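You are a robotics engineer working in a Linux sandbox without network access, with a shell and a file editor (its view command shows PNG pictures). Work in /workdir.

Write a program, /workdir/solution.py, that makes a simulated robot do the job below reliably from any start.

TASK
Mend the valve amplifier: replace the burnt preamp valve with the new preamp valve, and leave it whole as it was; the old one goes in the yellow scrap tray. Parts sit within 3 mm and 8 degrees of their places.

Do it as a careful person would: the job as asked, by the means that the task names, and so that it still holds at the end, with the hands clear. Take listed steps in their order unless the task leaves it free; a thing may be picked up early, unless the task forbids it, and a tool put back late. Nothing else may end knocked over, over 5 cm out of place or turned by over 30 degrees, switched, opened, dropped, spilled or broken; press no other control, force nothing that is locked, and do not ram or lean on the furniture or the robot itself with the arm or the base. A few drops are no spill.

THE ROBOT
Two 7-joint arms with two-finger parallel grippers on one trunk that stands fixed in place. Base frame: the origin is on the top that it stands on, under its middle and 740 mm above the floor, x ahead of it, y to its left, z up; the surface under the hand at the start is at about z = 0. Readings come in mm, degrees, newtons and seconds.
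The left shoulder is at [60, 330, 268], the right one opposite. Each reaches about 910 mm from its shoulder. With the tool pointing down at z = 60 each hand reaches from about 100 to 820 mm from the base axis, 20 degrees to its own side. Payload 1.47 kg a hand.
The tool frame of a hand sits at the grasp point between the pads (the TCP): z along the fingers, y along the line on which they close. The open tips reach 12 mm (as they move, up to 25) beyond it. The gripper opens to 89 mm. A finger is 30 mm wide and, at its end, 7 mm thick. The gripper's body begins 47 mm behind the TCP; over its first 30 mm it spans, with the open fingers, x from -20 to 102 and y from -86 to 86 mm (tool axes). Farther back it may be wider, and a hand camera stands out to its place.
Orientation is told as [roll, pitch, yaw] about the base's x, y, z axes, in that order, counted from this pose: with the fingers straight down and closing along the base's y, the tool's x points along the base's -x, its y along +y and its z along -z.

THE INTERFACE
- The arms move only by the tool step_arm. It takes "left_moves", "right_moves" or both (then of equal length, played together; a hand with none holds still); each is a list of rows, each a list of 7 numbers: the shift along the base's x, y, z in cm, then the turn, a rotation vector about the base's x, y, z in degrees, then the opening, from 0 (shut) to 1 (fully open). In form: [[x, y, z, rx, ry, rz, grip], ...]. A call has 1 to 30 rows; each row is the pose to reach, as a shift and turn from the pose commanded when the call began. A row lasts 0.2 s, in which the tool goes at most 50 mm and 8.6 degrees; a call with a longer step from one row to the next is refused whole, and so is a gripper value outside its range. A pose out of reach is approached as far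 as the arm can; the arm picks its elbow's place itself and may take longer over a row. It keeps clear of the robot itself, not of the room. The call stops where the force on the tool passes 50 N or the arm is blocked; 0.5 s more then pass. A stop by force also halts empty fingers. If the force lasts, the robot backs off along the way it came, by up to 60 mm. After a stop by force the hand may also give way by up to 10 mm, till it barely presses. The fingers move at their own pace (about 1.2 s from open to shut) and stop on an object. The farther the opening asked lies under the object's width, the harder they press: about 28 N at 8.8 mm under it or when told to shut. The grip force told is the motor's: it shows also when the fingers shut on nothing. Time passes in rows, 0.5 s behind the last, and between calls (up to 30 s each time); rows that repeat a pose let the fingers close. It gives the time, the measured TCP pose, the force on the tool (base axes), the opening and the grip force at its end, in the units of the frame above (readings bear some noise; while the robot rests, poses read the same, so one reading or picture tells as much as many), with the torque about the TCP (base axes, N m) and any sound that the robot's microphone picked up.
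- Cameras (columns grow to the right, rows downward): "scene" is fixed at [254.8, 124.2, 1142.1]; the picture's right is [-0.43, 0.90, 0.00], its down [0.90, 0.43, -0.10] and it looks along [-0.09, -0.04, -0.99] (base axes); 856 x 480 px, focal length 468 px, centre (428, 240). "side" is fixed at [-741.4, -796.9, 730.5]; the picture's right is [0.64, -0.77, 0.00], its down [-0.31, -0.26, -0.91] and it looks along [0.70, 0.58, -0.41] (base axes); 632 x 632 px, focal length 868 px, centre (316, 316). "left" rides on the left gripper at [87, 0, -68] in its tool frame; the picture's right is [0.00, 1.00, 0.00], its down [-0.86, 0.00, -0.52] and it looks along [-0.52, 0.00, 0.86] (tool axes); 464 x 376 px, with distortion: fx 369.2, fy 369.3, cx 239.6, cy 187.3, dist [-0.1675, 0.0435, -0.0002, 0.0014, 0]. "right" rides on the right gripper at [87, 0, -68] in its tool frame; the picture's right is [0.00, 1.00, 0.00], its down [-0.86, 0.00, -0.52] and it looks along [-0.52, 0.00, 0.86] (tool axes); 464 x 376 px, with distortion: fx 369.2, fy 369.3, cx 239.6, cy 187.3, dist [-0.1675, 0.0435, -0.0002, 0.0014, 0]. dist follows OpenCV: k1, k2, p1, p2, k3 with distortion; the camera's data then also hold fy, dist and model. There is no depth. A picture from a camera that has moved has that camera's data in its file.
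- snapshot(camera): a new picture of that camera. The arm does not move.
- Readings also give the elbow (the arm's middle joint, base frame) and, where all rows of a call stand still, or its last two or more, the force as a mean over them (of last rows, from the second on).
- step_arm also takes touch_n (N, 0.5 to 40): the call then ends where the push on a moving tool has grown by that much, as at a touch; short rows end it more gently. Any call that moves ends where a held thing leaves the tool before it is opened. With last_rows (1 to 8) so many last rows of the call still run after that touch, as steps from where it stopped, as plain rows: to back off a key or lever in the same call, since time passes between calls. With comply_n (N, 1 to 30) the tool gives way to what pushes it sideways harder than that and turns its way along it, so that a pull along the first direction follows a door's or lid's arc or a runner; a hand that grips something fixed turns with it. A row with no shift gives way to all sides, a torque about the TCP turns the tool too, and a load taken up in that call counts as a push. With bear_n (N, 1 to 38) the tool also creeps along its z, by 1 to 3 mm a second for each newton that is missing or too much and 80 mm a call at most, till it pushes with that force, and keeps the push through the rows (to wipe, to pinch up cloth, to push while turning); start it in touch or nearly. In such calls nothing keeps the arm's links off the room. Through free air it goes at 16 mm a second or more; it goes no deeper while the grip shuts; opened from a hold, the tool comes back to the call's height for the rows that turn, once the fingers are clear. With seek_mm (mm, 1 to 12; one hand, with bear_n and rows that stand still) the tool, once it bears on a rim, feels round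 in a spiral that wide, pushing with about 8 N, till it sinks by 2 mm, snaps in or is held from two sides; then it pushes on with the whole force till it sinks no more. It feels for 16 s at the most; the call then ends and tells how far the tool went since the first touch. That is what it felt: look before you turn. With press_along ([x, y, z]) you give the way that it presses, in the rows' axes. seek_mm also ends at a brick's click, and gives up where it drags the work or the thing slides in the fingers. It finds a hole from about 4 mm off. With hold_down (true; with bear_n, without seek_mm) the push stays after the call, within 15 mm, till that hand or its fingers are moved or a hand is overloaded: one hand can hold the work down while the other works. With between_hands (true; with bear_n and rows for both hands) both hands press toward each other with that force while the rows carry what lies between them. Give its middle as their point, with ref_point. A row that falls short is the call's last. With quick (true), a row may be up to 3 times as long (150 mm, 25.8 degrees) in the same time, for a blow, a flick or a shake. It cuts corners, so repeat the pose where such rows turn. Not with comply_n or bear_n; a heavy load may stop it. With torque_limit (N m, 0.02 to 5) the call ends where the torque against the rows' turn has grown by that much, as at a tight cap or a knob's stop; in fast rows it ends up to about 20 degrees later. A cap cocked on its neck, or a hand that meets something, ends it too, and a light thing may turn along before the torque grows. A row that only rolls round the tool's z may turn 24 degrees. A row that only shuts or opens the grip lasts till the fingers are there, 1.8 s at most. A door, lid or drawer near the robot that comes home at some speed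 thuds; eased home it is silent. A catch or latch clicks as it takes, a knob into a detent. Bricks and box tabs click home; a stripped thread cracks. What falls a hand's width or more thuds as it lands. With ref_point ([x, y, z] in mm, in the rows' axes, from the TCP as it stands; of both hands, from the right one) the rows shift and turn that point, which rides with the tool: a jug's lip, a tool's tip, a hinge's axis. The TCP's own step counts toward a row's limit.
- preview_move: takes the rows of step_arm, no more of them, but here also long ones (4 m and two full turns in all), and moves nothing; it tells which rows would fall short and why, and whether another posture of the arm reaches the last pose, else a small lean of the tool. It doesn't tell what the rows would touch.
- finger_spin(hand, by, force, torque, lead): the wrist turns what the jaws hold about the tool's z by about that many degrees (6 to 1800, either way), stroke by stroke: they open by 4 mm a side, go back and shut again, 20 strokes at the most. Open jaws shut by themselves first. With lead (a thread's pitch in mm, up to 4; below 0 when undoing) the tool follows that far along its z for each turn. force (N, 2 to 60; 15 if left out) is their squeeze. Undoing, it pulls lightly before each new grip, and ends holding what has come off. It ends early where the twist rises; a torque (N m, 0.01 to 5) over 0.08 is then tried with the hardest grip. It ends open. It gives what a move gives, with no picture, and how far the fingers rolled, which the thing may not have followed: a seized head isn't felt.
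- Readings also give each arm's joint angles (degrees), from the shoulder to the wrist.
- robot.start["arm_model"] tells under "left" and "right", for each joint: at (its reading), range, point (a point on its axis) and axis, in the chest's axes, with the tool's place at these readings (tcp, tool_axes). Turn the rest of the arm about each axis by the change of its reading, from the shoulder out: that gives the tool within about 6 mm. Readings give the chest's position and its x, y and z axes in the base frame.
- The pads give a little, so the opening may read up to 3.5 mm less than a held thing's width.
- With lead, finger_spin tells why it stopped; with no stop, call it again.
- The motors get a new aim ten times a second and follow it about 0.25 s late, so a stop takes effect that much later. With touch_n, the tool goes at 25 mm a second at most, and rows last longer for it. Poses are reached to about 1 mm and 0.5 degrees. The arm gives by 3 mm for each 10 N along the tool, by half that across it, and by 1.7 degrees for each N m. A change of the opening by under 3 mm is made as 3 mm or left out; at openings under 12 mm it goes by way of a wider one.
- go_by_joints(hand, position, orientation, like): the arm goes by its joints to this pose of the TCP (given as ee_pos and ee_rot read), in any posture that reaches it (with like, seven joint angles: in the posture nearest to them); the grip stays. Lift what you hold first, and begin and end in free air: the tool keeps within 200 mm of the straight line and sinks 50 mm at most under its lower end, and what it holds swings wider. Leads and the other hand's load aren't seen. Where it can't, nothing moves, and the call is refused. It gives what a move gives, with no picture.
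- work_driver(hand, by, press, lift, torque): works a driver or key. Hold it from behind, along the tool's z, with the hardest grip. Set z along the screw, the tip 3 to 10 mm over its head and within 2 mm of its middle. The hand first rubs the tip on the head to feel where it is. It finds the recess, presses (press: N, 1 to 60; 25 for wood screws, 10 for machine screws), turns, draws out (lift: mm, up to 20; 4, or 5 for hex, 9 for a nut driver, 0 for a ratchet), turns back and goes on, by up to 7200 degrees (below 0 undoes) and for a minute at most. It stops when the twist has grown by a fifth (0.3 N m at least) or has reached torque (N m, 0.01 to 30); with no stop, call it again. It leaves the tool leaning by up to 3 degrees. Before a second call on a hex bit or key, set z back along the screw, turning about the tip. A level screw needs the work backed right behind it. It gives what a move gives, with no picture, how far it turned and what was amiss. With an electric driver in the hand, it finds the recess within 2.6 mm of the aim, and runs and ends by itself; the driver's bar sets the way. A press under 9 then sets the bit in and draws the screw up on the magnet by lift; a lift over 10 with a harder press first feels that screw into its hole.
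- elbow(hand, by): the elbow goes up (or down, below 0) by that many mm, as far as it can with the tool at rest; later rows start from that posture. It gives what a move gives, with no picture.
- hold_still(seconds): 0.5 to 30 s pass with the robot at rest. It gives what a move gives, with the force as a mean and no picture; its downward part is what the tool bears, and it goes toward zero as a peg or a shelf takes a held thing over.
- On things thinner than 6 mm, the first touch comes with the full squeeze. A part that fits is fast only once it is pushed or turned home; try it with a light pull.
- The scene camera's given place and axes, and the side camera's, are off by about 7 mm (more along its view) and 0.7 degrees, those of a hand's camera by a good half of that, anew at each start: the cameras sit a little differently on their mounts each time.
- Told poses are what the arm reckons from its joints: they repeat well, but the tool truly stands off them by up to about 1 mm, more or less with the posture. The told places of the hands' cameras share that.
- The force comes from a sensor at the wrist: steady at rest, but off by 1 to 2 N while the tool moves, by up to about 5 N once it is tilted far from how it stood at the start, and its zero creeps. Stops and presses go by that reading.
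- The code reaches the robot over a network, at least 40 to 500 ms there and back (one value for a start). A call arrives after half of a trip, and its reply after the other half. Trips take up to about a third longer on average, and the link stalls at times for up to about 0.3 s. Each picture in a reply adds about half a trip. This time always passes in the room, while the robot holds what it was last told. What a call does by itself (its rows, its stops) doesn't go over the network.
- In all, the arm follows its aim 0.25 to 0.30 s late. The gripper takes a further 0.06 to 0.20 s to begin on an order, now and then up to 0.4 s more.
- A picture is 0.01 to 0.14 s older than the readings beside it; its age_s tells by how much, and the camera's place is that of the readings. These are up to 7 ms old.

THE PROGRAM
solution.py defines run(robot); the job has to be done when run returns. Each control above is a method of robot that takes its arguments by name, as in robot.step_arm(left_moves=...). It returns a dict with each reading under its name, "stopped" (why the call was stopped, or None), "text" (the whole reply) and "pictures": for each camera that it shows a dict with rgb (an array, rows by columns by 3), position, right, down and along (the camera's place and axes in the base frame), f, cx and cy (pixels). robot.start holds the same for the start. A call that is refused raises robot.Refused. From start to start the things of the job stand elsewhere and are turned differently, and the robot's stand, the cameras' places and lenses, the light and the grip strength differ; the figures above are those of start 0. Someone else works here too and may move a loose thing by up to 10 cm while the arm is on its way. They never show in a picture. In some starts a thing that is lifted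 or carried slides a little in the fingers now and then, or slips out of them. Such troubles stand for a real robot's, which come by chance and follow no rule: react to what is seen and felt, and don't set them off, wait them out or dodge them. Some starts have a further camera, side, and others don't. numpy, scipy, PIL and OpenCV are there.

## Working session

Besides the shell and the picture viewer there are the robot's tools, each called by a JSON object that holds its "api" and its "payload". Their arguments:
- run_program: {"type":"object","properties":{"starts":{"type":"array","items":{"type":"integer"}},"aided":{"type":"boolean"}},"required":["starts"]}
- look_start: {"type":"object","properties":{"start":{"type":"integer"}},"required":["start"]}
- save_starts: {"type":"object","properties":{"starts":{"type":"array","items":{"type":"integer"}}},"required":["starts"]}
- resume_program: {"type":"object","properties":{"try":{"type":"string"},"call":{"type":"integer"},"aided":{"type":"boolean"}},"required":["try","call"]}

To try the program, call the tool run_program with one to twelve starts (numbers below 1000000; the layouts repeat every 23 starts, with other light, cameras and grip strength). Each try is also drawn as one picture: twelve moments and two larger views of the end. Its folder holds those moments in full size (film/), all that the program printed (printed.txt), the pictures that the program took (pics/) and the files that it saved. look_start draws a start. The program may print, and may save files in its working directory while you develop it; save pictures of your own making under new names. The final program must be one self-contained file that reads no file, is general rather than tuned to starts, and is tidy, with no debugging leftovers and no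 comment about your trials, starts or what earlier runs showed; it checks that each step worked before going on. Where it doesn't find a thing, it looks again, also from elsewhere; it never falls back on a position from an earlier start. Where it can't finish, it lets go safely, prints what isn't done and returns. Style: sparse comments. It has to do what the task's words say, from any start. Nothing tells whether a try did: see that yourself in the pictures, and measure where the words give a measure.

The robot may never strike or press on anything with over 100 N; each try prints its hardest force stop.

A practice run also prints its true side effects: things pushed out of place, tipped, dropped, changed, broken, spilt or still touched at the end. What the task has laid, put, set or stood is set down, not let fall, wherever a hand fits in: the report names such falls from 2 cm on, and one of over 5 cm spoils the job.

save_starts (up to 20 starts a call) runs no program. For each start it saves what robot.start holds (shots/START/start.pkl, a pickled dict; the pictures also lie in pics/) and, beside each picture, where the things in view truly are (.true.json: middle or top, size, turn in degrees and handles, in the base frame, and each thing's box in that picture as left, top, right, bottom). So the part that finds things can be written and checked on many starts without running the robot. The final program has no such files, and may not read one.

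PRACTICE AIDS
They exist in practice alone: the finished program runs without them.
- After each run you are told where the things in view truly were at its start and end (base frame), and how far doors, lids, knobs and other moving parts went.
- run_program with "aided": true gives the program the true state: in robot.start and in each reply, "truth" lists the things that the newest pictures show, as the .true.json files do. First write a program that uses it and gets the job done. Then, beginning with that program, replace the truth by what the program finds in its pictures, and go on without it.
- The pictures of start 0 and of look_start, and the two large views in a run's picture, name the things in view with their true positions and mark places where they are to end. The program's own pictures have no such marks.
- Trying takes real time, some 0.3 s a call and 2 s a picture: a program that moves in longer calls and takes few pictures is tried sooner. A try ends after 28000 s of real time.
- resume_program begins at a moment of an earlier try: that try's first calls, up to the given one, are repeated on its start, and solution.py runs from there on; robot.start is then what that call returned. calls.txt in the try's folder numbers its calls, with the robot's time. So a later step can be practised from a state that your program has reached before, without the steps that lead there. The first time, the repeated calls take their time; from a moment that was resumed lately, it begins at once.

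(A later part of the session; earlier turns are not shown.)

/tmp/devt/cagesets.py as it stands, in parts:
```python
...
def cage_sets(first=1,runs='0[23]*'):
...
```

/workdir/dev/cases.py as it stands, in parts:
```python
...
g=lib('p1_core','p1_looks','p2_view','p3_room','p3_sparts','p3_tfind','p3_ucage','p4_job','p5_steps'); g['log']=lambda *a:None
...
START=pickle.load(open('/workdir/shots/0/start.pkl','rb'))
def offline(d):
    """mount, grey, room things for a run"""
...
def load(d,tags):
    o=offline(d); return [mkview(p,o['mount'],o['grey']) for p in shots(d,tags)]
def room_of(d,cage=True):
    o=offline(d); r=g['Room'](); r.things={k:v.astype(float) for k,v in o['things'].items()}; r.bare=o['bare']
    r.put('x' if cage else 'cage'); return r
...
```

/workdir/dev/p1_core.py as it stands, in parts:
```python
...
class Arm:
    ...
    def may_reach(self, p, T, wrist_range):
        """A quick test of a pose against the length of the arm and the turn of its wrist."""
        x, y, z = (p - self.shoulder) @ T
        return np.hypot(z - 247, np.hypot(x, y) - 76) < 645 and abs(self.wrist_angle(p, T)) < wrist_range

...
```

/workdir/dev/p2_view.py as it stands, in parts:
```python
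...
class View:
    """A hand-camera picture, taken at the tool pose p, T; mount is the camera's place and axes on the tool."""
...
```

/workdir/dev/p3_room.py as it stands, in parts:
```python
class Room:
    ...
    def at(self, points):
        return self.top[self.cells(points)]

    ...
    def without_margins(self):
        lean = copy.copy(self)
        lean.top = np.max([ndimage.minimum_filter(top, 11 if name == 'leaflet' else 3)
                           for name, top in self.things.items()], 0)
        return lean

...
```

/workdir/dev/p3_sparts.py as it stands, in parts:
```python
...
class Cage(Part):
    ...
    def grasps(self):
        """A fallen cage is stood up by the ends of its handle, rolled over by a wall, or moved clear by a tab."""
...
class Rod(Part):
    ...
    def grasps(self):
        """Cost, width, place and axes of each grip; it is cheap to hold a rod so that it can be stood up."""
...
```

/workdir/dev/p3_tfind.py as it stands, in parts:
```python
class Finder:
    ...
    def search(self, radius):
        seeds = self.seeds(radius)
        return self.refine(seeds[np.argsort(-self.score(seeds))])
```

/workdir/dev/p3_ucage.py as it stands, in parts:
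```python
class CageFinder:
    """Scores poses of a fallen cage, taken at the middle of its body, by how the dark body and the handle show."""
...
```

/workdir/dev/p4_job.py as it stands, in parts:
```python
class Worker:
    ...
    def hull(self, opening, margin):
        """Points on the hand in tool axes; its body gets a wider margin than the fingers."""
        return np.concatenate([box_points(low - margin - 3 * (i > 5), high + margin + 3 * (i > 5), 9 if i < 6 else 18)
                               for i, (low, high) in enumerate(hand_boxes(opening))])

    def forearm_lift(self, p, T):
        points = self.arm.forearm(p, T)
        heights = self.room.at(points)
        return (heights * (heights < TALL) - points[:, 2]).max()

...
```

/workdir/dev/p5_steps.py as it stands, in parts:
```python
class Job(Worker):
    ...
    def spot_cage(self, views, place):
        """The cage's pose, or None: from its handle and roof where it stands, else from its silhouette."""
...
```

```bash
cd /workdir/runs; for d in 051_*; do echo "== $d $(grep -m1 PLAN $d/log.txt) $(grep -m1 DROP $d/log.txt)"; grep -E "TROUBLE|^found|^grasp" $d/log.txt | cut -c1-130 | head -14; done; grep -A200 -m1 "^grasp [3-9][0-9][0-9]" 051_start327/log.txt | cut -c1-170 | head -40
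```

```text
== 051_start324 PLAN [129.30650309640365] DROP cage [190.8, 192.4, 275.8]
grasp 0.0 30 [135.01  70.28 176.  ] [ 0.   -0.   89.99] 42.0
TROUBLE the arm was stopped on its way | T [118.0, 136.0, 115.0] -75.0 0
grasp 0.34 30 [118.49 136.81 176.  ] [ -0.     0.   104.27] 42.0
grasp 0.0 30 [252.1  534.18 115.8 ] [ 0.   -0.   89.99] 42.0
== 051_start325 PLAN [148.86191760940645] DROP cage [200.9, 213.5, 259.1]
grasp 0.0 30 [135.21  69.91 176.  ] [ 0.    0.   90.04] 42.0
TROUBLE the arm was stopped on its way | T [139.0, 191.0, 128.0] -90.0 74
found [143.85 219.53 113.4 ] [-0.92  0.12  0.37] 0.89 | T [139.0, 191.0, 128.0] -90.0 74
found [139.12 193.03 129.17] [-0.93  0.19  0.31] 1.46 | T [138.0, 191.0, 128.0] -90.0 74
TROUBLE the cage is out of reach | T [138.0, 191.0, 128.0] -90.0 74
found [138.8  191.6  127.92] [-0.95  0.17  0.28] 1.6 | T [138.0, 191.0, 128.0] -91.0 75
found [139.   191.72 127.13] [-0.95  0.17  0.27] 1.51 | T [138.0, 191.0, 128.0] -91.0 75
TROUBLE the cage is out of reach | T [138.0, 191.0, 128.0] -91.0 75
found [138.78 191.63 127.38] [-0.95  0.17  0.27] 1.69 | T [138.0, 191.0, 128.0] -91.0 75
found [138.6  191.52 127.32] [-0.95  0.17  0.27] 1.57 | T [138.0, 191.0, 128.0] -91.0 75
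TROUBLE the cage is out of reach | T [138.0, 191.0, 128.0] -91.0 75
found [138.75 192.32 127.79] [-0.95  0.16  0.27] 1.67 | T [138.0, 191.0, 128.0] -91.0 75
found [138.42 191.23 126.4 ] [-0.95  0.17  0.25] 1.54 | T [138.0, 191.0, 128.0] -91.0 75
TROUBLE the cage is out of reach | T [138.0, 191.0, 128.0] -91.0 75
== 051_start326 PLAN [122.84033697854109] DROP cage [191.3, 191.6, 276.6]
grasp 0.0 30 [135.24  70.04 176.  ] [ 0. -0. 90.] 42.0
TROUBLE the arm was stopped on its way | T [-599.0, 358.0, -702.0] 43.0 88
found [ 18.07  27.38 113.46] [0.33 0.82 0.46] 0.38 | T [-600.0, 357.0, -707.0] 44.0 90
found [-18.67   6.87  51.81] [ 0.01  0.11 -0.99] 0.52 | T [-600.0, 357.0, -707.0] 44.0 90
found [ 52.2   18.8  105.78] [-0.69 -0.13  0.72] 0.63 | T [-600.0, 357.0, -707.0] 44.0 90
found [433.18 639.12  98.33] [-0.66  0.61 -0.44] 0.29 | T [-600.0, 357.0, -707.0] 44.0 90
TROUBLE the cage is nowhere to be seen | T [-600.0, 357.0, -707.0] 44.0 90
found [ 38.32  42.29 138.49] [-0.64 -0.04 -0.77] 0.49 | T [-600.0, 357.0, -707.0] 44.0 90
found [ 22.67  11.19 104.83] [ 0.4  -0.55  0.73] 0.52 | T [-600.0, 357.0, -707.0] 44.0 90
found [ 58.78 -17.76  94.42] [ 0.74  0.65 -0.17] 0.43 | T [-600.0, 357.0, -707.0] 44.0 90
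found [425.05 646.31  96.99] [-0.62  0.6  -0.5 ] 0.29 | T [-600.0, 357.0, -707.0] 44.0 90
TROUBLE the cage is nowhere to be seen | T [-600.0, 357.0, -707.0] 44.0 90
found [ 37.33  46.36 139.79] [-0.63  0.02 -0.77] 0.49 | T [-600.0, 357.0, -707.0] 44.0 90
found [ 29.74  19.99 100.34] [-0.   -0.61  0.79] 0.58 | T [-600.0, 357.0, -707.0] 44.0 90
== 051_start327 PLAN [139.03422143923817] DROP cage [180.7, 158.6, 259.1]
grasp 0.0 30 [134.8   20.04 176.  ] [ 0.    0.   89.83] 42.0
TROUBLE the arm was stopped on its way | T [66.0, 206.0, 48.0] -173.0 145
found [ 69.19 192.61  64.69] [ 0.09 -0.58  0.81] 1.1 | T [66.0, 206.0, 48.0] -173.0 145
found [ 67.25 206.45  45.32] [-0.08  0.58 -0.81] 1.22 | T [66.0, 206.0, 48.0] -173.0 145
grasp 493.45 20 [ 67.79 202.28 105.38] [  -3.5    53.59 -164.35] 42.0
found [218.71 572.62  33.02] [-1.    0.09  0.  ] 1.9 | T [219.0, 572.0, 33.0] -95.0 90
found [218.54 572.35  32.97] [-1.    0.08  0.  ] 1.93 | T [219.0, 572.0, 33.0] -95.0 90
grasp 100.15 68 [156.84 577.53  37.03] [-87.78   3.44 152.2 ] 42.0
grasp 0.0 30 [250.14 584.76 116.  ] [ 0.    0.   85.15] 42.0
== 051_start328 PLAN [132.3089512409429] DROP cage [201.2, 213.7, 258.5]
grasp 0.0 30 [135.16  70.39 176.  ] [ 0.   -0.   90.02] 42.0
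TROUBLE the arm was stopped on its way | T [143.0, 191.0, 129.0] -87.0 66
found [142.22 192.73 129.71] [-0.93  0.14  0.33] 1.55 | T [143.0, 191.0, 129.0] -87.0 66
found [143.81 192.26 131.41] [-0.9   0.16  0.4 ] 1.61 | T [142.0, 191.0, 129.0] -88.0 67
TROUBLE the cage is out of reach | T [142.0, 191.0, 129.0] -88.0 67
found [143.01 191.28 130.2 ] [-0.91  0.17  0.38] 1.69 | T [142.0, 191.0, 129.0] -88.0 67
found [142.94 190.46 130.26] [-0.92  0.14  0.36] 1.58 | T [142.0, 191.0, 129.0] -88.0 67
TROUBLE the cage is out of reach | T [142.0, 191.0, 129.0] -88.0 67
found [142.97 192.22 130.59] [-0.91  0.17  0.37] 1.64 | T [142.0, 191.0, 129.0] -88.0 68
found [142.91 190.98 129.45] [-0.91  0.17  0.38] 1.63 | T [142.0, 191.0, 129.0] -88.0 68
TROUBLE the cage is out of reach | T [142.0, 191.0, 129.0] -88.0 68
found [142.6  191.12 129.35] [-0.92  0.16  0.34] 1.68 | T [142.0, 191.0, 129.0] -89.0 68
found [143.6  191.9  129.91] [-0.91  0.18  0.37] 1.63 | T [142.0, 192.0, 128.0] -89.0 69
TROUBLE the cage is out of reach | T [142.0, 192.0, 128.0] -89.0 69
== 051_start329 PLAN [146.08177926262775] DROP cage [179.9, 157.6, 258.0]
grasp 0.0 30 [135.28  20.43 176.  ] [ 0.   -0.   90.14] 42.0
TROUBLE the arm was stopped on its way | T [45.0, 204.0, 46.0] -167.0 141
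found [ 48.11 190.    63.56] [ 0.14 -0.64  0.76] 1.0 | T [45.0, 204.0, 46.0] -167.0 141
found [ 47.85 189.49  63.86] [ 0.13 -0.63  0.77] 1.2 | T [45.0, 204.0, 46.0] -167.0 141
found [ 59.88 193.39  64.09] [ 0.13 -0.62  0.77] 0.69 | T [45.0, 204.0, 46.0] -167.0 141
found [ 48.06 190.59  64.83] [ 0.13 -0.61  0.78] 1.49 | T [45.0, 204.0, 46.0] -167.0 141
found [ 45.11 204.35  46.56] [-0.13  0.62 -0.78] 1.33 | T [45.0, 204.0, 46.0] -167.0 141
grasp 489.75 20 [ 45.98 197.18 106.34] [38.87  3.6  12.22] 42.0
TROUBLE the cage did not come up | T [48.0, 203.0, 46.0] -165.0 141
found [ 51.51 189.43  63.43] [ 0.17 -0.62  0.77] 1.2 | T [48.0, 203.0, 46.0] -165.0 141
found [ 48.56 201.75  47.4 ] [-0.13  0.61 -0.78] 1.07 | T [48.0, 203.0, 46.0] -165.0 141
found [ 51.84 189.67  63.55] [ 0.16 -0.61  0.78] 1.25 | T [48.0, 203.0, 46.0] -165.0 141
grasp 0.11 30 [ 60.26 150.49 107.19] [43.56  5.04 14.  ] 42.0
TROUBLE the fingers missed the cage | T [48.0, 203.0, 46.0] -165.0 141
grasp 493.45 20 [ 67.79 202.28 105.38] [  -3.5    53.59 -164.35] 42.0
55 snap cage_over
56 step l t 112.8 [70.7, 178.0, 139.1] [-36.2, 0.2, -172.2] F [0.2, 0.1, 0.1] M [-0.03, 0.01, 0.01] w 20.0 J [58, -25, 25, 155, 8, 84, 82]  
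57 step l t 115.8 [67.2, 202.3, 105.3] [-36.2, 0.2, -172.3] F [0.1, -0.2, 0.0] M [0.02, 0.01, 0.0] w 20.0 J [59, -26, 26, 162, 10, 78, 82] {'touch_n': 4} 
58 step l t 117.5 [67.0, 203.6, 106.4] [-36.3, 0.2, -172.1] F [-1.1, 4.1, 6.1] M [-0.02, -0.01, 0.08] w 1.9 J [59, -26, 26, 162, 10, 78, 82]  
59 step l t 122.0 [67.6, 202.1, 204.9] [-36.2, 0.2, -172.2] F [0.0, -0.1, -3.3] M [0.02, -0.01, -0.01] w 1.9 J [60, -38, 20, 152, 7, 99, 80]  
61 step l t 127.1 [189.5, 580.3, 329.2] [-0.1, 0.2, -112.3] F [0.1, -0.3, -3.1] M [0.09, 0.09, 0.0] w 1.9 J [16, -66, -40, 129, -38, 106, 53]  ['the left upper arm leant 
62 elbo l t 129.2 [190.1, 579.5, 329.5] [-0.1, 0.1, -112.4] F [0.2, 0.2, -3.0] M [0.02, 0.11, 0.0] w 1.9 J [-44, -40, -12, 133, -8, 85, 14] {'by': 120} 
64 step l t 132.9 [189.6, 580.5, 299.5] [-59.7, 0.2, -112.4] F [0.4, -0.1, -3.0] M [-0.02, -0.04, 0.02] w 1.9 J [-45, -16, 18, 134, -39, 102, 43]  
66 step l t 135.6 [189.6, 580.2, 125.2] [-60.0, 0.2, -112.4] F [0.6, 0.0, -3.1] M [-0.03, -0.02, 0.03] w 1.9 J [-45, 4, 16, 143, -43, 83, 66]  
67 step l t 138.4 [190.2, 580.1, 104.5] [-60.0, 0.3, -112.4] F [0.6, -0.2, -2.3] M [0.01, -0.09, -0.02] w 1.9 J [-44, 8, 16, 143, -44, 81, 69] {'touch_n': 2} ["stopped in
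68 step l t 140.1 [190.2, 580.2, 104.4] [-60.0, 0.3, -112.4] F [0.6, -0.1, -0.7] M [0.01, 0.01, -0.02] w 16.0 J [-44, 8, 16, 143, -44, 81, 69]  
69 step l t 142.8 [256.6, 551.8, 146.3] [-60.0, 0.3, -112.4] F [0.6, 0.0, -0.1] M [-0.01, 0.05, 0.03] w 16.0 J [-39, 9, 20, 132, -37, 92, 67]  
70 step l t 145.0 [256.5, 551.8, 146.1] [-60.0, 0.3, -112.4] F [0.6, -0.1, -0.1] M [-0.01, 0.05, 0.02] w 88.8 J [-39, 9, 20, 132, -37, 92, 67]  
72 step l t 150.8 [65.7, 567.2, 367.2] [0.0, 0.2, 15.3] F [0.0, 0.1, 0.0] M [-0.03, 0.0, 0.0] w 88.8 J [-71, -46, -9, 131, -7, 95, 116]  
73 snap cage_far
75 step l t 156.2 [167.8, 693.4, 367.4] [-0.3, -0.1, -89.8] F [0.1, 0.0, 0.2] M [-0.01, 0.02, 0.0] w 88.8 J [-38, -21, -27, 112, -9, 87, 26]  
76 snap cage_far
78 step l t 161.8 [263.2, 562.8, 367.0] [0.0, 0.1, 165.3] F [0.1, 0.1, 0.0] M [-0.03, 0.01, 0.0] w 88.8 J [-11, -36, -24, 122, -14, 91, -47]  
79 snap cage_far
handle 0 0.27713352 [174. 615.   0.]
refit cage 3 [ 1.66  1.07  0.   -0.    0.   -2.79] 0.12 | T [219.0, 572.0, 33.0] -95.0 90
handle 60.0 0.23330072 [114. 561.   0.]
refit cage 3 [-0.51 -3.64 -0.    0.   -0.   -3.19] 0.08 | T [219.0, 572.0, 33.0] -95.0 90
found [218.71 572.62  33.02] [-1.    0.09  0.  ] 1.9 | T [219.0, 572.0, 33.0] -95.0 90
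81 step l t 171.5 [220.9, 674.6, 310.3] [-0.2, 0.1, -90.0] F [0.1, -0.3, 0.1] M [0.04, 0.01, 0.0] w 88.8 J [-37, -21, -23, 122, -8, 77, 33]  
82 snap cage_near
84 step l t 177.4 [306.2, 520.0, 310.4] [0.0, 0.0, 150.1] F [0.0, 0.1, 0.2] M [-0.03, 0.0, 0.0] w 88.8 J [-5, -37, -23, 132, -14, 81, -52]  
85 snap cage_near
87 step l t 181.7 [216.5, 470.7, 310.4] [-0.3, 0.0, 90.3] F [-0.1, 0.0, 0.2] M [-0.02, -0.02, 0.0] w 88.8 J [5, -64, -25, 143, -22, 97, -99]  
88 snap cage_near
handle 0 0.2186206 [180. 612.   0.]
refit cage 6 [  1.63 -10.94   0.    -0.    -0.    -1.46] 0.1 | T [219.0, 572.0, 33.0] -95.0 90
handle 60.0 0.12232998 [114. 570.   0.]
found [218.54 572.35  32.97] [-1.    0.08  0.  ] 1.93 | T [219.0, 572.0, 33.0] -95.0 90
89 step l t 192.0 [216.5, 470.8, 310.4] [-0.3, 0.0, 90.3] F [-0.2, 0.2, 0.1] M [-0.04, -0.04, 0.0] w 67.5 J [5, -64, -25, 143, -22, 97, -98]  
91 step l t 196.9 [157.3, 577.0, 78.2] [-0.2, 60.2, 175.1] F [0.1, 0.2, 0.0] M [-0.02, 0.0, -0.03] w 67.5 J [-32, -82, -107, 160, -41, 53, -84]  
grasp 100.15 68 [156.84 577.53  37.03] [-87.78   3.44 152.2 ] 42.0
92 snap cage_over
93 step l t 198.9 [156.8, 578.3, 78.5] [-0.3, 60.1, 175.0] F [0.0, 0.0, 0.0] M [-0.01, 0.0, 0.0] w 67.5 J [-32, -82, -107, 160, -41, 53, -84]  
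```

View /workdir/runs/051_start328/film.png

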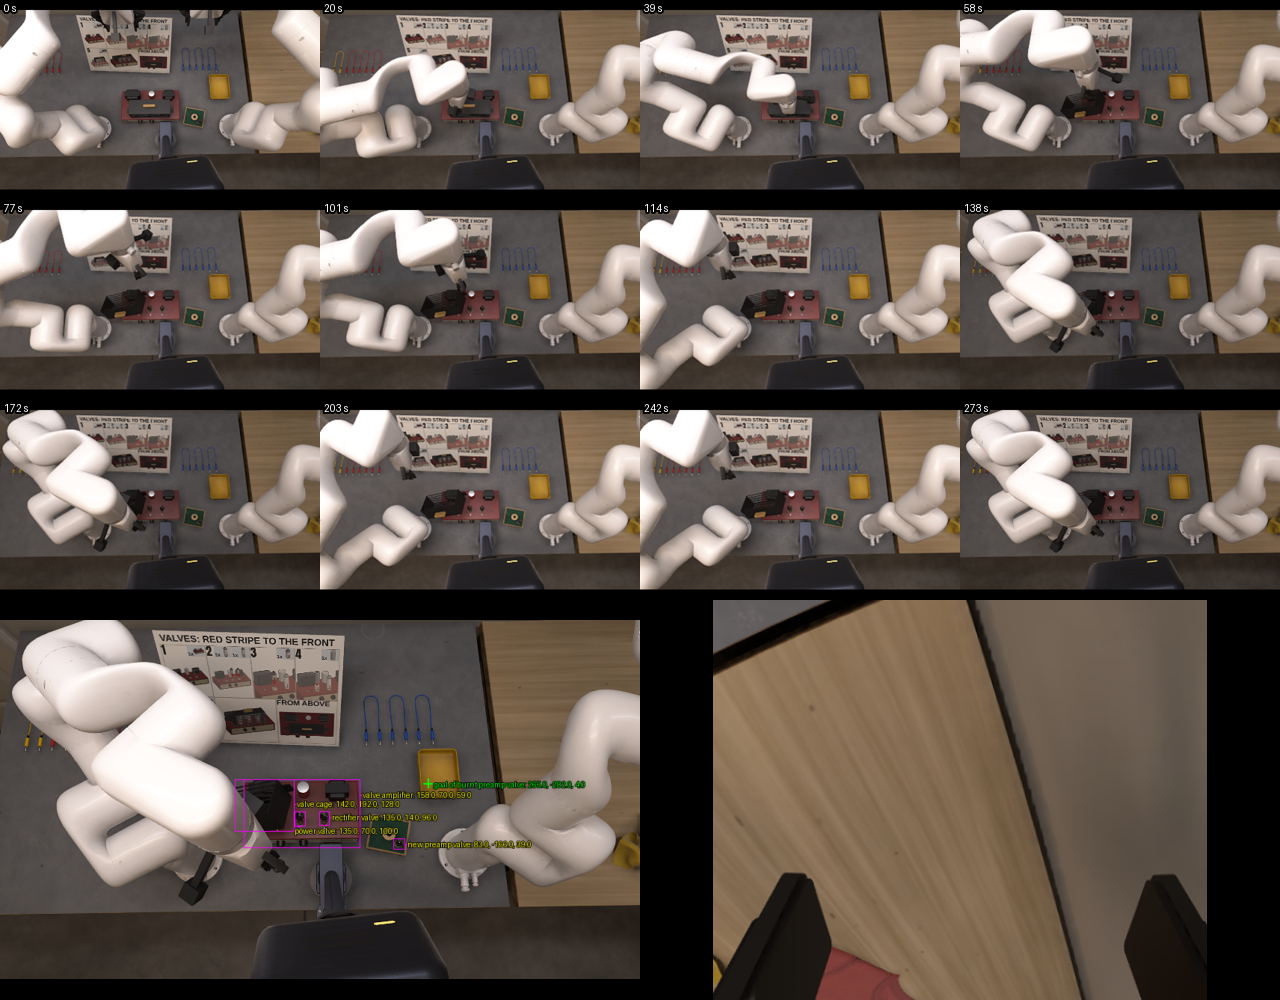

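```bash
cd /workdir/runs; grep -h -o "'[^']*leant[^']*" 051_*/log.txt 048_*/log.txt 046_*/log.txt 049_*/log.txt | sort | uniq -c | head; cat /workdir/dev/res.sh; sed -n '/^found/,/TROUBLE the cage is out/p' 051_start328/log.txt | cut -c1-200 | head -30; grep -A40 "^grasp 489.75" 051_start329/log.txt | cut -c1-250 | head -12; grep -E "TROUBLE|^found|^grasp" 051_start329/log.txt | cut -c1-130 | tail -22
```

```text
      1 'the left upper arm leant on something, up to 9 N
#!/bin/sh
cd /workdir/runs
for d in $1_*; do echo "$d $(tail -1 $d/printed.txt) | slips $(grep -c 'left the tool' $d/log.txt) | leant $(grep -c leant $d/log.txt) | $(grep TROUBLE $d/log.txt | cut -d'|' -f1 | cut -c9- | tr '\n' ';')"; done
found [142.22 192.73 129.71] [-0.93  0.14  0.33] 1.55 | T [143.0, 191.0, 129.0] -87.0 66
43 step l t 71.6 [220.1, 290.8, 406.7] [0.2, 0.0, -70.1] F [0.1, -0.3, -0.1] M [0.04, 0.0, -0.01] w 88.3 J [29, -56, -6, 128, -5, 108, 134]  
44 snap cage_near
46 step l t 77.5 [215.1, 122.9, 406.6] [-0.1, -0.2, 134.9] F [0.0, 0.0, -0.3] M [0.01, -0.01, 0.0] w 88.3 J [89, -43, -19, 120, -13, 101, 27]  
47 snap cage_near
49 step l t 83.3 [32.2, 138.0, 406.8] [0.0, 0.1, -27.6] F [-0.3, 0.0, 0.0] M [0.01, -0.03, -0.01] w 88.3 J [149, -58, -20, 125, -18, 110, -75]  
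50 step l t 84.5 [24.5, 138.2, 406.8] [0.0, 0.2, -34.8] F [0.0, -0.2, -0.2] M [0.04, -0.01, 0.0] w 88.3 J [152, -58, -20, 125, -18, 110, -80]  
51 snap cage_near
handle 0 0.33765122 [ 87. 207.   0.]
refit cage 6 [ 7.9  -1.51  0.   -0.   -0.    1.26] 0.13 | T [142.0, 191.0, 129.0] -88.0 67
handle 60.0 0.6618257 [105. 198.   0.]
refit cage 6 [-0.04 -0.41  0.   -0.   -0.   -3.58] 0.14 | T [142.0, 191.0, 129.0] -88.0 67
found [143.81 192.26 131.41] [-0.9   0.16  0.4 ] 1.61 | T [142.0, 191.0, 129.0] -88.0 67
TROUBLE the cage is out of reach | T [142.0, 191.0, 129.0] -88.0 67
found [143.01 191.28 130.2 ] [-0.91  0.17  0.38] 1.69 | T [142.0, 191.0, 129.0] -88.0 67
65 step l t 115.3 [220.8, 289.6, 407.2] [0.1, -0.1, -70.0] F [0.0, -0.3, -0.4] M [0.05, -0.01, -0.01] w 88.3 J [30, -56, -6, 128, -5, 108, 135]  
66 snap cage_near
68 step l t 121.2 [215.5, 121.6, 407.1] [-0.3, 0.1, 135.0] F [0.0, 0.1, -0.1] M [-0.01, -0.01, -0.02] w 88.3 J [89, -43, -19, 120, -13, 100, 27]  
69 snap cage_near
71 step l t 127.1 [33.5, 136.4, 407.1] [0.0, -0.2, -27.9] F [0.0, -0.1, 0.0] M [0.02, -0.01, -0.01] w 88.3 J [149, -58, -19, 125, -18, 110, -76]  
72 step l t 128.2 [25.3, 137.9, 407.2] [-0.1, -0.1, -35.0] F [0.1, -0.3, -0.3] M [0.05, 0.0, -0.01] w 88.3 J [152, -58, -20, 125, -18, 111, -80]  
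73 snap cage_near
handle 0 0.32638136 [ 81. 216.   0.]
refit cage 6 [ 2.43 -1.06  0.   -0.   -0.    4.26] 0.08 | T [142.0, 191.0, 129.0] -88.0 67
handle 60.0 0.62299687 [108. 198.   0.]
refit cage 6 [-2.13  2.2  -0.   -0.    0.   -2.99] 0.16 | T [142.0, 191.0, 129.0] -88.0 67
found [142.94 190.46 130.26] [-0.92  0.14  0.36] 1.58 | T [142.0, 191.0, 129.0] -88.0 67
TROUBLE the cage is out of reach | T [142.0, 191.0, 129.0] -88.0 67
found [142.97 192.22 130.59] [-0.91  0.17  0.37] 1.64 | T [142.0, 191.0, 129.0] -88.0 68
87 step l t 160.0 [220.7, 290.2, 407.4] [-0.1, -0.1, -70.1] F [0.3, -0.3, -0.3] M [0.05, 0.04, 0.0] w 88.3 J [30, -56, -6, 127, -5, 108, 135]  
grasp 489.75 20 [ 45.98 197.18 106.34] [38.87  3.6  12.22] 42.0
83 snap cage_over
84 step l t 145.4 [51.3, 172.0, 138.2] [38.8, -0.9, 12.5] F [1.0, -0.2, -1.1] M [0.15, 0.15, 0.08] w 20.0 J [91, -19, -5, 153, 3, 84, -81]  
85 step l t 148.1 [45.3, 197.1, 106.4] [38.8, -0.9, 12.5] F [1.0, -0.2, -1.5] M [0.18, 0.15, 0.08] w 20.0 J [91, -20, -4, 160, 4, 78, -81] {'touch_n': 4} 
86 step l t 149.5 [45.2, 197.3, 106.3] [38.9, -0.9, 12.4] F [0.7, 0.3, -1.6] M [0.21, 0.18, 0.05] w 2.0 J [91, -20, -4, 160, 4, 78, -81]  
87 step l t 152.7 [45.8, 197.1, 169.9] [39.0, -0.9, 12.5] F [0.9, 0.0, -1.6] M [0.16, 0.14, 0.07] w 0.0 J [92, -28, -5, 155, 3, 92, -80]  ['stopped in row 14 (left hand): the held thing left the tool; the commanded pose is now the measured one']
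TROUBLE the cage did not come up | T [48.0, 203.0, 46.0] -165.0 141
88 step l t 155.4 [46.0, 196.8, 259.8] [39.0, -0.9, 12.5] F [0.8, -0.2, -1.6] M [0.18, 0.13, 0.05] w 0.0 J [91, -34, -4, 143, 4, 109, -78]  
89 step l t 157.4 [46.0, 196.8, 259.6] [39.1, -0.9, 12.5] F [0.8, -0.1, -1.6] M [0.18, 0.13, 0.07] w 88.8 J [91, -34, -4, 143, 4, 109, -78]  
91 step l t 161.1 [-40.2, 191.8, 399.9] [0.0, 0.0, -65.0] F [0.7, 0.0, -0.6] M [0.02, 0.11, -0.01] w 88.8 J [117, -55, 3, 129, 3, 106, -125]  
92 snap cage_far
94 step l t 166.7 [50.1, 101.0, 374.2] [-0.1, -0.2, 90.0] F [0.4, 0.2, -0.4] M [-0.01, 0.07, 0.0] w 88.8 J [61, -50, 16, 130, 12, 98, -15]  
grasp 489.75 20 [ 45.98 197.18 106.34] [38.87  3.6  12.22] 42.0
TROUBLE the cage did not come up | T [48.0, 203.0, 46.0] -165.0 141
found [ 51.51 189.43  63.43] [ 0.17 -0.62  0.77] 1.2 | T [48.0, 203.0, 46.0] -165.0 141
found [ 48.56 201.75  47.4 ] [-0.13  0.61 -0.78] 1.07 | T [48.0, 203.0, 46.0] -165.0 141
found [ 51.84 189.67  63.55] [ 0.16 -0.61  0.78] 1.25 | T [48.0, 203.0, 46.0] -165.0 141
grasp 0.11 30 [ 60.26 150.49 107.19] [43.56  5.04 14.  ] 42.0
TROUBLE the fingers missed the cage | T [48.0, 203.0, 46.0] -165.0 141
found [ 51.42 188.01  64.62] [ 0.17 -0.62  0.77] 1.13 | T [48.0, 203.0, 46.0] -165.0 141
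found [ 47.98 202.33  46.09] [-0.15  0.6  -0.78] 1.1 | T [48.0, 203.0, 46.0] -165.0 141
found [ 52.1  188.78  64.17] [ 0.15 -0.61  0.78] 1.27 | T [48.0, 203.0, 46.0] -165.0 141
grasp 100.34 68 [ 58.43 152.29 110.63] [ 11.08 -10.46 103.93] 42.0
TROUBLE the fingers missed the cage | T [48.0, 203.0, 46.0] -165.0 141
found [ 51.25 189.48  64.08] [ 0.15 -0.61  0.78] 1.37 | T [48.0, 203.0, 46.0] -165.0 141
found [ 51.09 189.47  63.38] [ 0.17 -0.61  0.77] 1.38 | T [48.0, 203.0, 46.0] -165.0 141
found [ 51.46 188.56  64.31] [ 0.15 -0.61  0.78] 1.04 | T [48.0, 203.0, 46.0] -165.0 141
found [ 47.62 202.94  45.74] [-0.16  0.6  -0.78] 1.24 | T [48.0, 203.0, 46.0] -165.0 141
grasp 490.33 20 [ 49.25 196.4  105.57] [38.33  4.85 14.11] 42.0
TROUBLE the arm was stopped on its way | T [131.0, 627.0, 60.0] 48.0 179
found [192.07 576.21  33.09] [-0.79  0.62  0.  ] 1.87 | T [193.0, 576.0, 33.0] 52.0 90
found [191.74 576.31  32.76] [-0.79  0.61 -0.  ] 1.88 | T [193.0, 576.0, 33.0] 52.0 90
grasp 100.27 68 [142.83 614.3   36.54] [-72.85  25.06 125.74] 42.0
grasp 0.07 30 [221.2  557.16 116.  ] [   0.     -0.   -127.98] 42.0
```

```bash
cd /workdir/dev; cat t_cf3.py; cat cases.py | head -40; ls ../shots | head -3; grep -n "found" p*.py | grep log
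```

```text
import sys,time,pickle,types
from cases import *
globals().update({k:v for k,v in g.items() if k!='log'})
np.set_printoptions(precision=1,suppress=True)
D=pickle.load(open('cs.pkl','rb')); k=int(sys.argv[1]); rng=np.random.default_rng(k); n=0
for i,(d,t,V) in list(enumerate(D))[k::2]:
    V=[View(*v) for v in V]; job=Job(types.SimpleNamespace(start=START)); job.room=room_of(d,False)
    L=[]; g['log']=lambda *a:L.append(a)
    pose=job.spot_cage(V,np.array(t['centre'])+np.r_[rng.normal(size=2)*40,0]); n+=1
    tr=' '.join(f"h{a[2]:.2f}" if a[0]=='handle' else f"s{a[3]:.2f}" if a[0]=='found' else f"[{a[4]:.2f}]" for a in L if a[0]!='TAG')
    if not pose: print(i,d,t['centre'],t['yaw'],t['tilt'],'none',tr); continue
    R=pose.R; e=pose([0,0,55])-t['centre']
    tilt=np.degrees(np.arccos(R[2,2])); dy=(bearing(R[:,1])-t['yaw']+90)%180-90
    c=job.cage; c.pose=pose; job.arm.p=np.array([250,400,300.])
    O=sorted(job.grip_options(c),key=itemgetter(0)); o=[(int(x[0]),x[1],int(np.degrees(np.arccos(-x[4][2,2])))) for x in O[:1]]
    if np.linalg.norm(e)>4 or abs(tilt-t['tilt'])>4 or abs(dy)>3 or 0<t['tilt']<88 or not O or O[0][0]>200: print(i,d,t['centre'],t['yaw'],t['tilt'],e,'tilt %.0f dyaw %.1f'%(tilt,dy),tr,o,len(O))
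import sys,pickle,os; sys.path.insert(0,'/workdir/dev')
from ds import *
import types
g=lib('p1_core','p1_looks','p2_view','p3_room','p3_sparts','p3_tfind','p3_ucage','p4_job','p5_steps'); g['log']=lambda *a:None
N={'v':'new preamp valve','d':'new preamp valve','s':'valve shield','o':'burnt preamp valve'}
START=pickle.load(open('/workdir/shots/0/start.pkl','rb'))
def offline(d):
    """mount, grey, room things for a run"""
    f=f'/tmp/cache_{d}.pkl'
    if os.path.exists(f): return pickle.load(open(f,'rb'))
    S=[p for p in shots(d) if p['tag']=='survey']
    job=g['Job'](types.SimpleNamespace(start=START))
    job.shots=[(p['pic'],np.array(p['pos'],float),g['camera_axes'](p['pic'])@TOLD[1].T) for p in S]; job.told=TOLD
    pictures=[s[0] for s in job.shots]; job.mount=g['measure_mount'](pictures,TOLD); job.grey=np.median([g['light_and_hue'](p['rgb'])[1] for p in pictures],(0,1,2))
    far=job.map_table(); near=[mkview(p,job.mount,job.grey) for p in shots(d,['cage_round','cage'])[:3]]
    try: job.align(far,near); job.map_table()
    except g['Trouble'] as e: print(d,'no align',len(near))
    out=dict(mount=job.mount,grey=job.grey,things={k:v.astype(np.float16) for k,v in job.room.things.items()},bare=job.room.bare)
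    pickle.dump(out,open(f,'wb')); return out
def mkview(p,mount,grey):
    q=p['pic']; T=np.array([q[k] for k in('right','down','along')]).T@TOLD[1].T
    v=g['View'](q,np.array(p['pos'],float),T,mount,p['w'],grey); v.info=p; return v
def load(d,tags):
    o=offline(d); return [mkview(p,o['mount'],o['grey']) for p in shots(d,tags)]
def room_of(d,cage=True):
    o=offline(d); r=g['Room'](); r.things={k:v.astype(float) for k,v in o['things'].items()}; r.bare=o['bare']
    r.put('x' if cage else 'cage'); return r
RUNS=[d.split('/')[-1] for d in sorted(glob.glob('/workdir/runs/01[0-4]_*'))]
def cases(runs=RUNS):
    for d in runs:
        P=pickle.load(open(f'/workdir/runs/{d}/pics.pkl','rb'))
        for k in 'vsod':
            T=[t for p in P if p['tag'] in(k+'far',k+'near') for t in p['truth'] if t['name']==N[k]]
            if T: yield d,k,T[-1]
0
1
10
p4_job.py:147:            log('found', guesses[0], scores[0])
p5_steps.py:109:        log('found', cage.middle(), cage.pose.R[:, 2], score)
p5_steps.py:282:        log('found', guesses[0], scores[0])
```

```bash
cd /workdir/dev; cat > t_cf4.py <<'EOF'
import sys,time,pickle,types
from cases import *
globals().update({k:v for k,v in g.items() if k!='log'})
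np.set_printoptions(precision=1,suppress=True)
for d in sys.argv[1:]:
    V=load(d,['cage_far','cage_near'])[:6]; t=[t for t in V[-1].info['truth'] if t['name']=='valve cage'][0]
    job=Job(types.SimpleNamespace(start=START)); job.room=room_of(d,False)
    pose=job.spot_cage(V,np.array(t['centre'])); print(d,t['centre'],t['tilt'],pose([0,0,55]),(pose.R*100).round().T.tolist())
    c=job.cage; c.pose=pose; job.arm.p=np.array([250,400,300.]); room=job.room.without_margins()
    for cost,w,p,T in c.grasps():
        pts=p+job.hull(w+8,0)@T.T; dep=room.at(pts)-pts[:,2]; i=dep.argmax()
        print(int(cost),w,p,T[:,2],'reach',job.arm.may_reach(p,T,178),'depth %.0f'%dep.max(),pts[i],job.hull(w+8,0)[i],'fore %.0f'%job.forearm_lift(p,T))
EOF
OMP_NUM_THREADS=1 python3 t_cf4.py 051_start325 051_start328
```

```text
051_start325 [138.0, 191.0, 128.0] 74 [139.1 188.2 119.4] [[99.0, -12.0, -11.0], [-3.0, -77.0, 63.0], [-17.0, -62.0, -77.0]]
560 2 [179.1 215.8 154.8] [-0.2 -0.6 -0.8] reach True depth -69 [187.4 204.7 128.9] [ 8.  12.5 25.5] fore -274
600 2 [179.1 215.8 154.8] [-0.1 -0.3 -0.9] reach True depth -70 [187.7 206.2 129.6] [ 0.  12.5 25.5] fore -316
600 2 [179.1 215.8 154.8] [-0.2 -0.8 -0.5] reach True depth -35 [187.8 184.5 154.3] [-16.   12.5  25.5] fore -209
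560 2 [179.1 215.8 154.8] [-0.2 -0.6 -0.8] reach True depth -69 [187.4 204.7 128.9] [ -8.  -12.5  25.5] fore -274
600 2 [179.1 215.8 154.8] [-0.2 -0.8 -0.5] reach True depth -35 [187.8 184.5 154.3] [ 16.  -12.5  25.5] fore -209
600 2 [179.1 215.8 154.8] [-0.1 -0.3 -0.9] reach True depth -70 [187.7 206.2 129.6] [  0.  -12.5  25.5] fore -316
590 2 [178.3 192.6 173.8] [-0.2 -0.6 -0.8] reach True depth -29 [186.6 181.4 147.9] [ 8.  12.5 25.5] fore -293
630 2 [178.3 192.6 173.8] [-0.1 -0.3 -0.9] reach True depth -30 [186.9 182.9 148.6] [ 0.  12.5 25.5] fore -335
630 2 [178.3 192.6 173.8] [-0.2 -0.8 -0.5] reach True depth -27 [185.9 177.7 145.9] [16.  12.5 25.5] fore -228
590 2 [178.3 192.6 173.8] [-0.2 -0.6 -0.8] reach True depth -29 [186.6 181.4 147.9] [ -8.  -12.5  25.5] fore -293
630 2 [178.3 192.6 173.8] [-0.2 -0.8 -0.5] reach True depth -27 [185.9 177.7 145.9] [-16.  -12.5  25.5] fore -228
630 2 [178.3 192.6 173.8] [-0.1 -0.3 -0.9] reach True depth -30 [186.9 182.9 148.6] [  0.  -12.5  25.5] fore -335
590 2 [179.9 239.1 135.9] [-0.2 -0.6 -0.8] reach True depth -105 [188.4 234.1 104.8] [16.  12.5 25.5] fore -255
630 2 [179.9 239.1 135.9] [-0.1 -0.3 -0.9] reach True depth -105 [189.8 244.4 105.3] [16.  12.5 25.5] fore -297
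630 2 [179.9 239.1 135.9] [-0.2 -0.8 -0.5] reach True depth -67 [205.6 351.5  67.1] [116.  19. -65.] fore -190
590 2 [179.9 239.1 135.9] [-0.2 -0.6 -0.8] reach True depth -105 [188.4 234.1 104.8] [-16.  -12.5  25.5] fore -255
630 2 [179.9 239.1 135.9] [-0.2 -0.8 -0.5] reach True depth -75 [188.5 207.7 135.3] [ 16.  -12.5  25.5] fore -190
630 2 [179.9 239.1 135.9] [-0.1 -0.3 -0.9] reach True depth -104 [201.2 176.  223.4] [ 86.7 -19.  -65. ] fore -297
539 2 [116.  223.8 162. ] [-0.2 -0.6 -0.8] reach True depth 759 [111.1 356.3 140.6] [116. -19. -65.] fore -263
579 2 [116.  223.8 162. ] [-0.1 -0.3 -0.9] reach True depth 709 [115.1 342.1 191.3] [101.3 -19.  -65. ] fore -246
579 2 [116.  223.8 162. ] [-0.2 -0.8 -0.5] reach True depth 804 [116.7 339.5  96.1] [116.   -6.3 -65. ] fore -216
539 2 [116.  223.8 162. ] [-0.2 -0.6 -0.8] reach True depth 719 [ 69.3 269.7 181.4] [-22.   54.  -35.5] fore -263
579 2 [116.  223.8 162. ] [-0.2 -0.8 -0.5] reach True depth 748 [120.7 325.7 151.9] [-61.   7. -82.] fore -216
579 2 [116.  223.8 162. ] [-0.1 -0.3 -0.9] reach True depth 700 [ 67.6 271.4 200.4] [-28.  58. -44.] fore -246
569 2 [115.2 200.6 181. ] [-0.2 -0.6 -0.8] reach True depth 740 [110.3 333.1 159.6] [116. -19. -65.] fore -249
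609 2 [115.2 200.6 181. ] [-0.1 -0.3 -0.9] reach True depth 695 [115.5 332.7 205.4] [116. -19. -65.] fore -267
609 2 [115.2 200.6 181. ] [-0.2 -0.8 -0.5] reach True depth 785 [116.  316.3 115.1] [116.   -6.3 -65. ] fore -235
569 2 [115.2 200.6 181. ] [-0.2 -0.6 -0.8] reach True depth 692 [109.7 301.3 207.6] [-61.  21. -82.] fore -249
609 2 [115.2 200.6 181. ] [-0.2 -0.8 -0.5] reach True depth 728 [106.1 304.2 172.4] [-61.  21. -82.] fore -235
609 2 [115.2 200.6 181. ] [-0.1 -0.3 -0.9] reach True depth 627 [ 87.1 279.4 273.5] [ -41.    48.  -107.5] fore -267
569 2 [116.8 247.  143.1] [-0.2 -0.6 -0.8] reach True depth 760 [111.1 356.8 140.2] [ 86.7 -19.  -65. ] fore -262
609 2 [116.8 247.  143.1] [-0.1 -0.3 -0.9] reach True depth 737 [ 80.6 280.5 162.5] [ 22.  -42.  -23.5] fore -228
609 2 [116.8 247.  143.1] [-0.2 -0.8 -0.5] reach True depth 821 [105.  364.3  78.6] [116. -19. -65.] fore -197
569 2 [116.8 247.  143.1] [-0.2 -0.6 -0.8] reach True depth 749 [ 92.  282.4 150.5] [-22.   29.7 -23.5] fore -262
609 2 [116.8 247.  143.1] [-0.2 -0.8 -0.5] reach True depth 766 [107.6 350.6 134.5] [-61.  21. -82.] fore -197
609 2 [116.8 247.  143.1] [-0.1 -0.3 -0.9] reach True depth 737 [ 80.6 280.5 162.5] [-22.   42.  -23.5] fore -228
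051_start328 [142.0, 191.0, 129.0] 67 [143.7 192.9 132.7] [[43.0, 47.0, 77.0], [-7.0, 87.0, -49.0], [-90.0, 16.0, 41.0]]
100 50 [ 89.9 204.6 161.1] [ 0.6 -0.4 -0.7] reach True depth 758 [ 43.8 279.8 141.8] [ 22.   78.  -39.7] fore -242
100 50 [ 89.9 204.6 161.1] [ 0.6 -0.4 -0.7] reach True depth 758 [ 43.8 279.8 141.8] [-22.  -78.  -39.7] fore -242
250 50 [ 96.1 208.2 166.4] [ 0.1 -0.5 -0.9] reach True depth 743 [ 67.5 276.7 157.2] [ 22.   66.  -27.7] fore -304
250 50 [ 96.1 208.2 166.4] [ 0.1 -0.5 -0.9] reach True depth 743 [ 67.5 276.7 157.2] [-22.  -66.  -27.7] fore -304
400 50 [106.  208.1 164.9] [-0.4 -0.5 -0.8] reach True depth 738 [ 93.5 281.9 162.5] [ 22.   66.  -27.7] fore -284
400 50 [106.  208.1 164.9] [-0.4 -0.5 -0.8] reach True depth 738 [ 93.5 281.9 162.5] [-22.  -66.  -27.7] fore -284
```

```bash
cd /workdir/dev; cat cagesets.py t_cs.py; cat p3_ucage.py; ls -la cs.pkl
```

```text
from cases import *
globals().update({k:v for k,v in g.items() if k!='log'})
def cage_sets(first=1,runs='0[23]*'):
    for d in sorted(x.split('/')[-1] for x in glob.glob('/workdir/runs/'+runs)):
        f=f'/workdir/runs/{d}/pics.pkl'
        if not os.path.exists(f): continue
        P=pickle.load(open(f,'rb'))
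        if not P[0]['truth'] or not any(p['tag']=='cage_far' for p in P): continue
        groups=[]; last=None
        for p in P:
            if p['tag'] in('cage_far','cage_near'):
                if last==p['tag'] and len(groups[-1])<3: groups[-1].append(p)
                else: groups.append([p])
            last=p['tag']
        S=None; seen=[]
        for ps in groups:
            T=[t for p in ps for t in p['truth'] if t['name']=='valve cage']
            if not T: continue
            key=(T[0]['centre'],ps[0]['tag'])
            if seen.count(key)>=first: continue
            seen.append(key)
            S=S or shots(d); o=offline(d)
            yield d,ps[0]['tag'],T[0],[mkview(p,o['mount'],o['grey']) for p in S if p['n'] in [q['n'] for q in ps]]
if __name__=='__main__':
    ims=[]
    for d,tag,t,V in cage_sets():
        print(d,tag,t['centre'],t['yaw'],t['tilt'],len(V))
        if t['tilt']>10 and len(ims)<24:
            v=V[len(ims)//2%3]; level=np.median(v.light[v.mask('grey')])
            dark=cv2.morphologyEx(v.light,cv2.MORPH_OPEN,np.ones((7,7)))-level
            cue=np.clip(-dark/.5-1,-1,1)*(np.linalg.norm(v.hue,axis=-1)<.25)
            im=np.uint8(np.dstack([cue*127+128]*3)*v.clear[...,None]); im[v.mask('wood')]=(255,160,0)
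            ims+=[np.uint8(np.clip(v.rgb*1.3,0,255)),im]
    mont(ims,'/tmp/m1.png',6,.5)
from cagesets import *
out=[]
for d,tag,t,V in cage_sets(1,'0[234]*'):
    o=offline(d)
    out.append((d,t,[(v.info['pic'],v.p,v.T,o['mount'],v.opening,o['grey']) for v in V]))
pickle.dump(out,open('/workdir/dev/cs.pkl','wb')); print(len(out))


class CageFinder:
    """Scores poses of a fallen cage, taken at the middle of its body, by how the dark body and the handle show."""
    HALF = np.array([33, 92, 43.5])
    EDGES = np.array([signs for signs in product((-1, 0, 1), repeat=3) if signs.count(0) == 1])

    def __init__(self, views, room):
        self.views, self.ground, self.cues = views, np.minimum(room.things['amplifier'], DECK), []
        self.cells = room.cells
        for view in views:
            level = np.percentile(view.light[view.mask('grey') & (view.clear > 0)], 60)
            low = cv2.morphologyEx(view.light, cv2.MORPH_OPEN, np.ones((9, 9)))
            high = cv2.morphologyEx(view.light, cv2.MORPH_CLOSE, np.ones((9, 9)))
            dark = np.clip((level - low + np.minimum(high - low, .25)) / .25 - 2.2, -1, 1)
            dark[view.mask('red') & ~view.mask('wood')] = -1
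            cues = np.dstack([dark, view.mask('wood')]) * view.clear[..., None]
            self.cues.append(cv2.GaussianBlur(np.float32(cues), (0, 0), 1.2))
        counts = np.where(self.EDGES[:, 1], 3, 6)
        self.signs = self.EDGES.repeat(counts, 0)
        along = np.concatenate([np.linspace(-.9, .9, n) for n in counts])
        self.rim = self.HALF * np.where(self.signs, self.signs, along[:, None])

    def score(self, centres, axes, gap):
        handle = np.array([*product((-3, 3), (-21, 0, 21), (52, 63))])
        place = lambda points: centres[:, None] + points @ axes.transpose(0, 2, 1)
        inner, outer = self.rim - gap * self.signs, self.rim + gap * self.signs
        probes = [place(points) for points in (inner, outer, handle, handle * [1, 2.4, 1])]
        total = 0
        for view, cues in zip(self.views, self.cues):
            bounds = ((view.eye - centres)[:, None] @ axes * self.signs > self.HALF).sum(-1) == 1
            inside, outside, on, beside = (sample(cues, view.pixel(points)) for points in probes)
            total += inside[..., 0].mean(1) - (outside[..., 0] * bounds).sum(1) / np.maximum(bounds.sum(1), 1)
            total += (on - beside / 2)[..., 1].mean(1) * .6
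        rim = place(np.r_[self.rim, handle])
        afloat = (rim[..., 2] - self.ground[self.cells(rim)] * (rim[..., 2] > DECK - 15)).min(1)
        return total / len(self.views) - abs(afloat) / (16 * gap)

    def search(self, near):
        random = np.random.default_rng(0)
        places = np.mgrid[-220:221:15, -220:221:15, 35:140:25].reshape(3, -1).T + near * [1, 1, 0]
        places = places[places[:, 0] > -20]
        dark = sum(sample(cv2.GaussianBlur(cues[..., 0], (0, 0), 20), view.pixel(places))
                   for view, cues in zip(self.views, self.cues))
        turns = [spin([0, 0, yaw]) @ spin([pitch, 0, 0]) @ spin([0, roll, 0])
                 for yaw, pitch, roll in product(range(0, 180, 18), (0, 35, -35), range(0, 360, 45))]
        centres, axes = map(np.array, zip(*product(places[np.argsort(-dark)[:100]], turns)))
        order = np.argsort(-self.score(centres, axes, 12))
        for i, gap in enumerate(np.geomspace(12, 2.5, 14)):
            order = order[:max(200 >> i // 2, 8)]
            nudges = random.normal(size=(len(order), 50, 6)) * gap * .7 * np.linspace(0, 1, 50)[:, None]
            centres = (centres[order, None] + nudges[..., :3]).reshape(-1, 3)
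            axes = Rotation.from_rotvec(nudges[..., 3:].reshape(-1, 3), True).as_matrix() @ axes[order].repeat(50, 0)
            scores = self.score(centres, axes, gap).reshape(-1, 50)
            order = (scores.argmax(1) + 50 * np.arange(len(scores)))[np.argsort(-scores.max(1))]
        return scores.max(), Pose(centres[order[0]], axes[order[0]]).moved(0, 0, -self.HALF[2])
-rw-r--r-- 1 agent agent 267871377 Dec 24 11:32 cs.pkl
```

```bash
cd /workdir/dev; cat > t_cs2.py <<'EOF'
from cagesets import *
out=[]
for runs in ('045*','048*','051*'):
  last=None
  for d,tag,t,V in cage_sets(2,runs):
    o=offline(d); W=[(v.info['pic'],v.p,v.T,o['mount'],v.opening,o['grey']) for v in V]
    if t['centre'][2]<0 or t['tilt']<8: continue
    if tag=='cage_far': last=(d,W); out.append((d,t,W))
    elif last and last[0]==d: out.append((d,t,W+last[1]))
pickle.dump(out,open('/workdir/dev/cs2.pkl','wb')); print(len(out))
EOF
OMP_NUM_THREADS=1 python3 t_cs2.py
cat > t_cf5.py <<'EOF'
import sys,time,pickle,types
from cases import *
globals().update({k:v for k,v in g.items() if k!='log'})
np.set_printoptions(precision=1,suppress=True)
D=pickle.load(open('cs2.pkl','rb')); k=int(sys.argv[1]); rng=np.random.default_rng(k); n=bad=0; sc=[]
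for i,(d,t,V) in list(enumerate(D))[k::2]:
    V=[View(*v) for v in V]
    s,pose=CageFinder(V,room_of(d,False)).search(np.array(t['centre'])+np.r_[rng.normal(size=2)*40,0]); n+=1
    R=pose.R; e=pose([0,0,55])-t['centre']; tilt=np.degrees(np.arccos(R[2,2]))
    if np.linalg.norm(e)>7 or abs(tilt-t['tilt'])>7: bad+=1; print(i,d,len(V),t['centre'],t['yaw'],t['tilt'],e,'tilt %.0f s %.2f'%(tilt,s))
    else: sc.append(s)
print(bad,'of',n,np.sort(sc)[:5].round(2).tolist())
EOF
export OMP_NUM_THREADS=1; (python3 t_cf5.py 0 > /tmp/a0 & python3 t_cf5.py 1 > /tmp/a1; wait); cat /tmp/a0 /tmp/a1
```

```text
71
16 045_start287 3 [304.0, 315.0, 33.0] -90.0 90 [-3.8  6.7  6.5] tilt 87 s 1.16
26 045_start291 3 [78.0, 207.0, 49.0] -175.0 145 [  1.9 -11.9  15.7] tilt 36 s 1.01
46 051_start325 3 [138.0, 191.0, 128.0] -90.0 74 [  2.4   8.5 -13.7] tilt 71 s 1.15
3 of 36 [0.92, 1.01, 1.07, 1.09, 1.19]
1 045_start283 3 [210.0, 244.0, 109.0] -91.0 36 [ 14.8  -3.4 -46.3] tilt 12 s 0.74
3 045_start284 3 [50.0, 204.0, 47.0] -166.0 141 [24.2 -4.6 16.2] tilt 41 s 0.78
17 045_start287 3 [304.0, 315.0, 33.0] -90.0 90 [  5.3 110.8  67.2] tilt 118 s 0.51
27 045_start291 3 [78.0, 207.0, 49.0] -175.0 145 [13.4  7.7  4.5] tilt 133 s 0.83
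51 051_start327 6 [66.0, 206.0, 48.0] -173.0 145 [  2.6 -13.   16.8] tilt 36 s 1.23
61 051_start329 3 [45.0, 204.0, 46.0] -167.0 141 [  3.6 -13.6  17.4] tilt 41 s 1.00
63 051_start329 3 [45.0, 204.0, 46.0] -167.0 141 [11.6  3.3 -0.1] tilt 142 s 0.69
65 051_start329 3 [48.0, 203.0, 46.0] -165.0 141 [  3.5 -13.7  17.8] tilt 39 s 1.20
8 of 35 [1.06, 1.25, 1.27, 1.36, 1.37]
```

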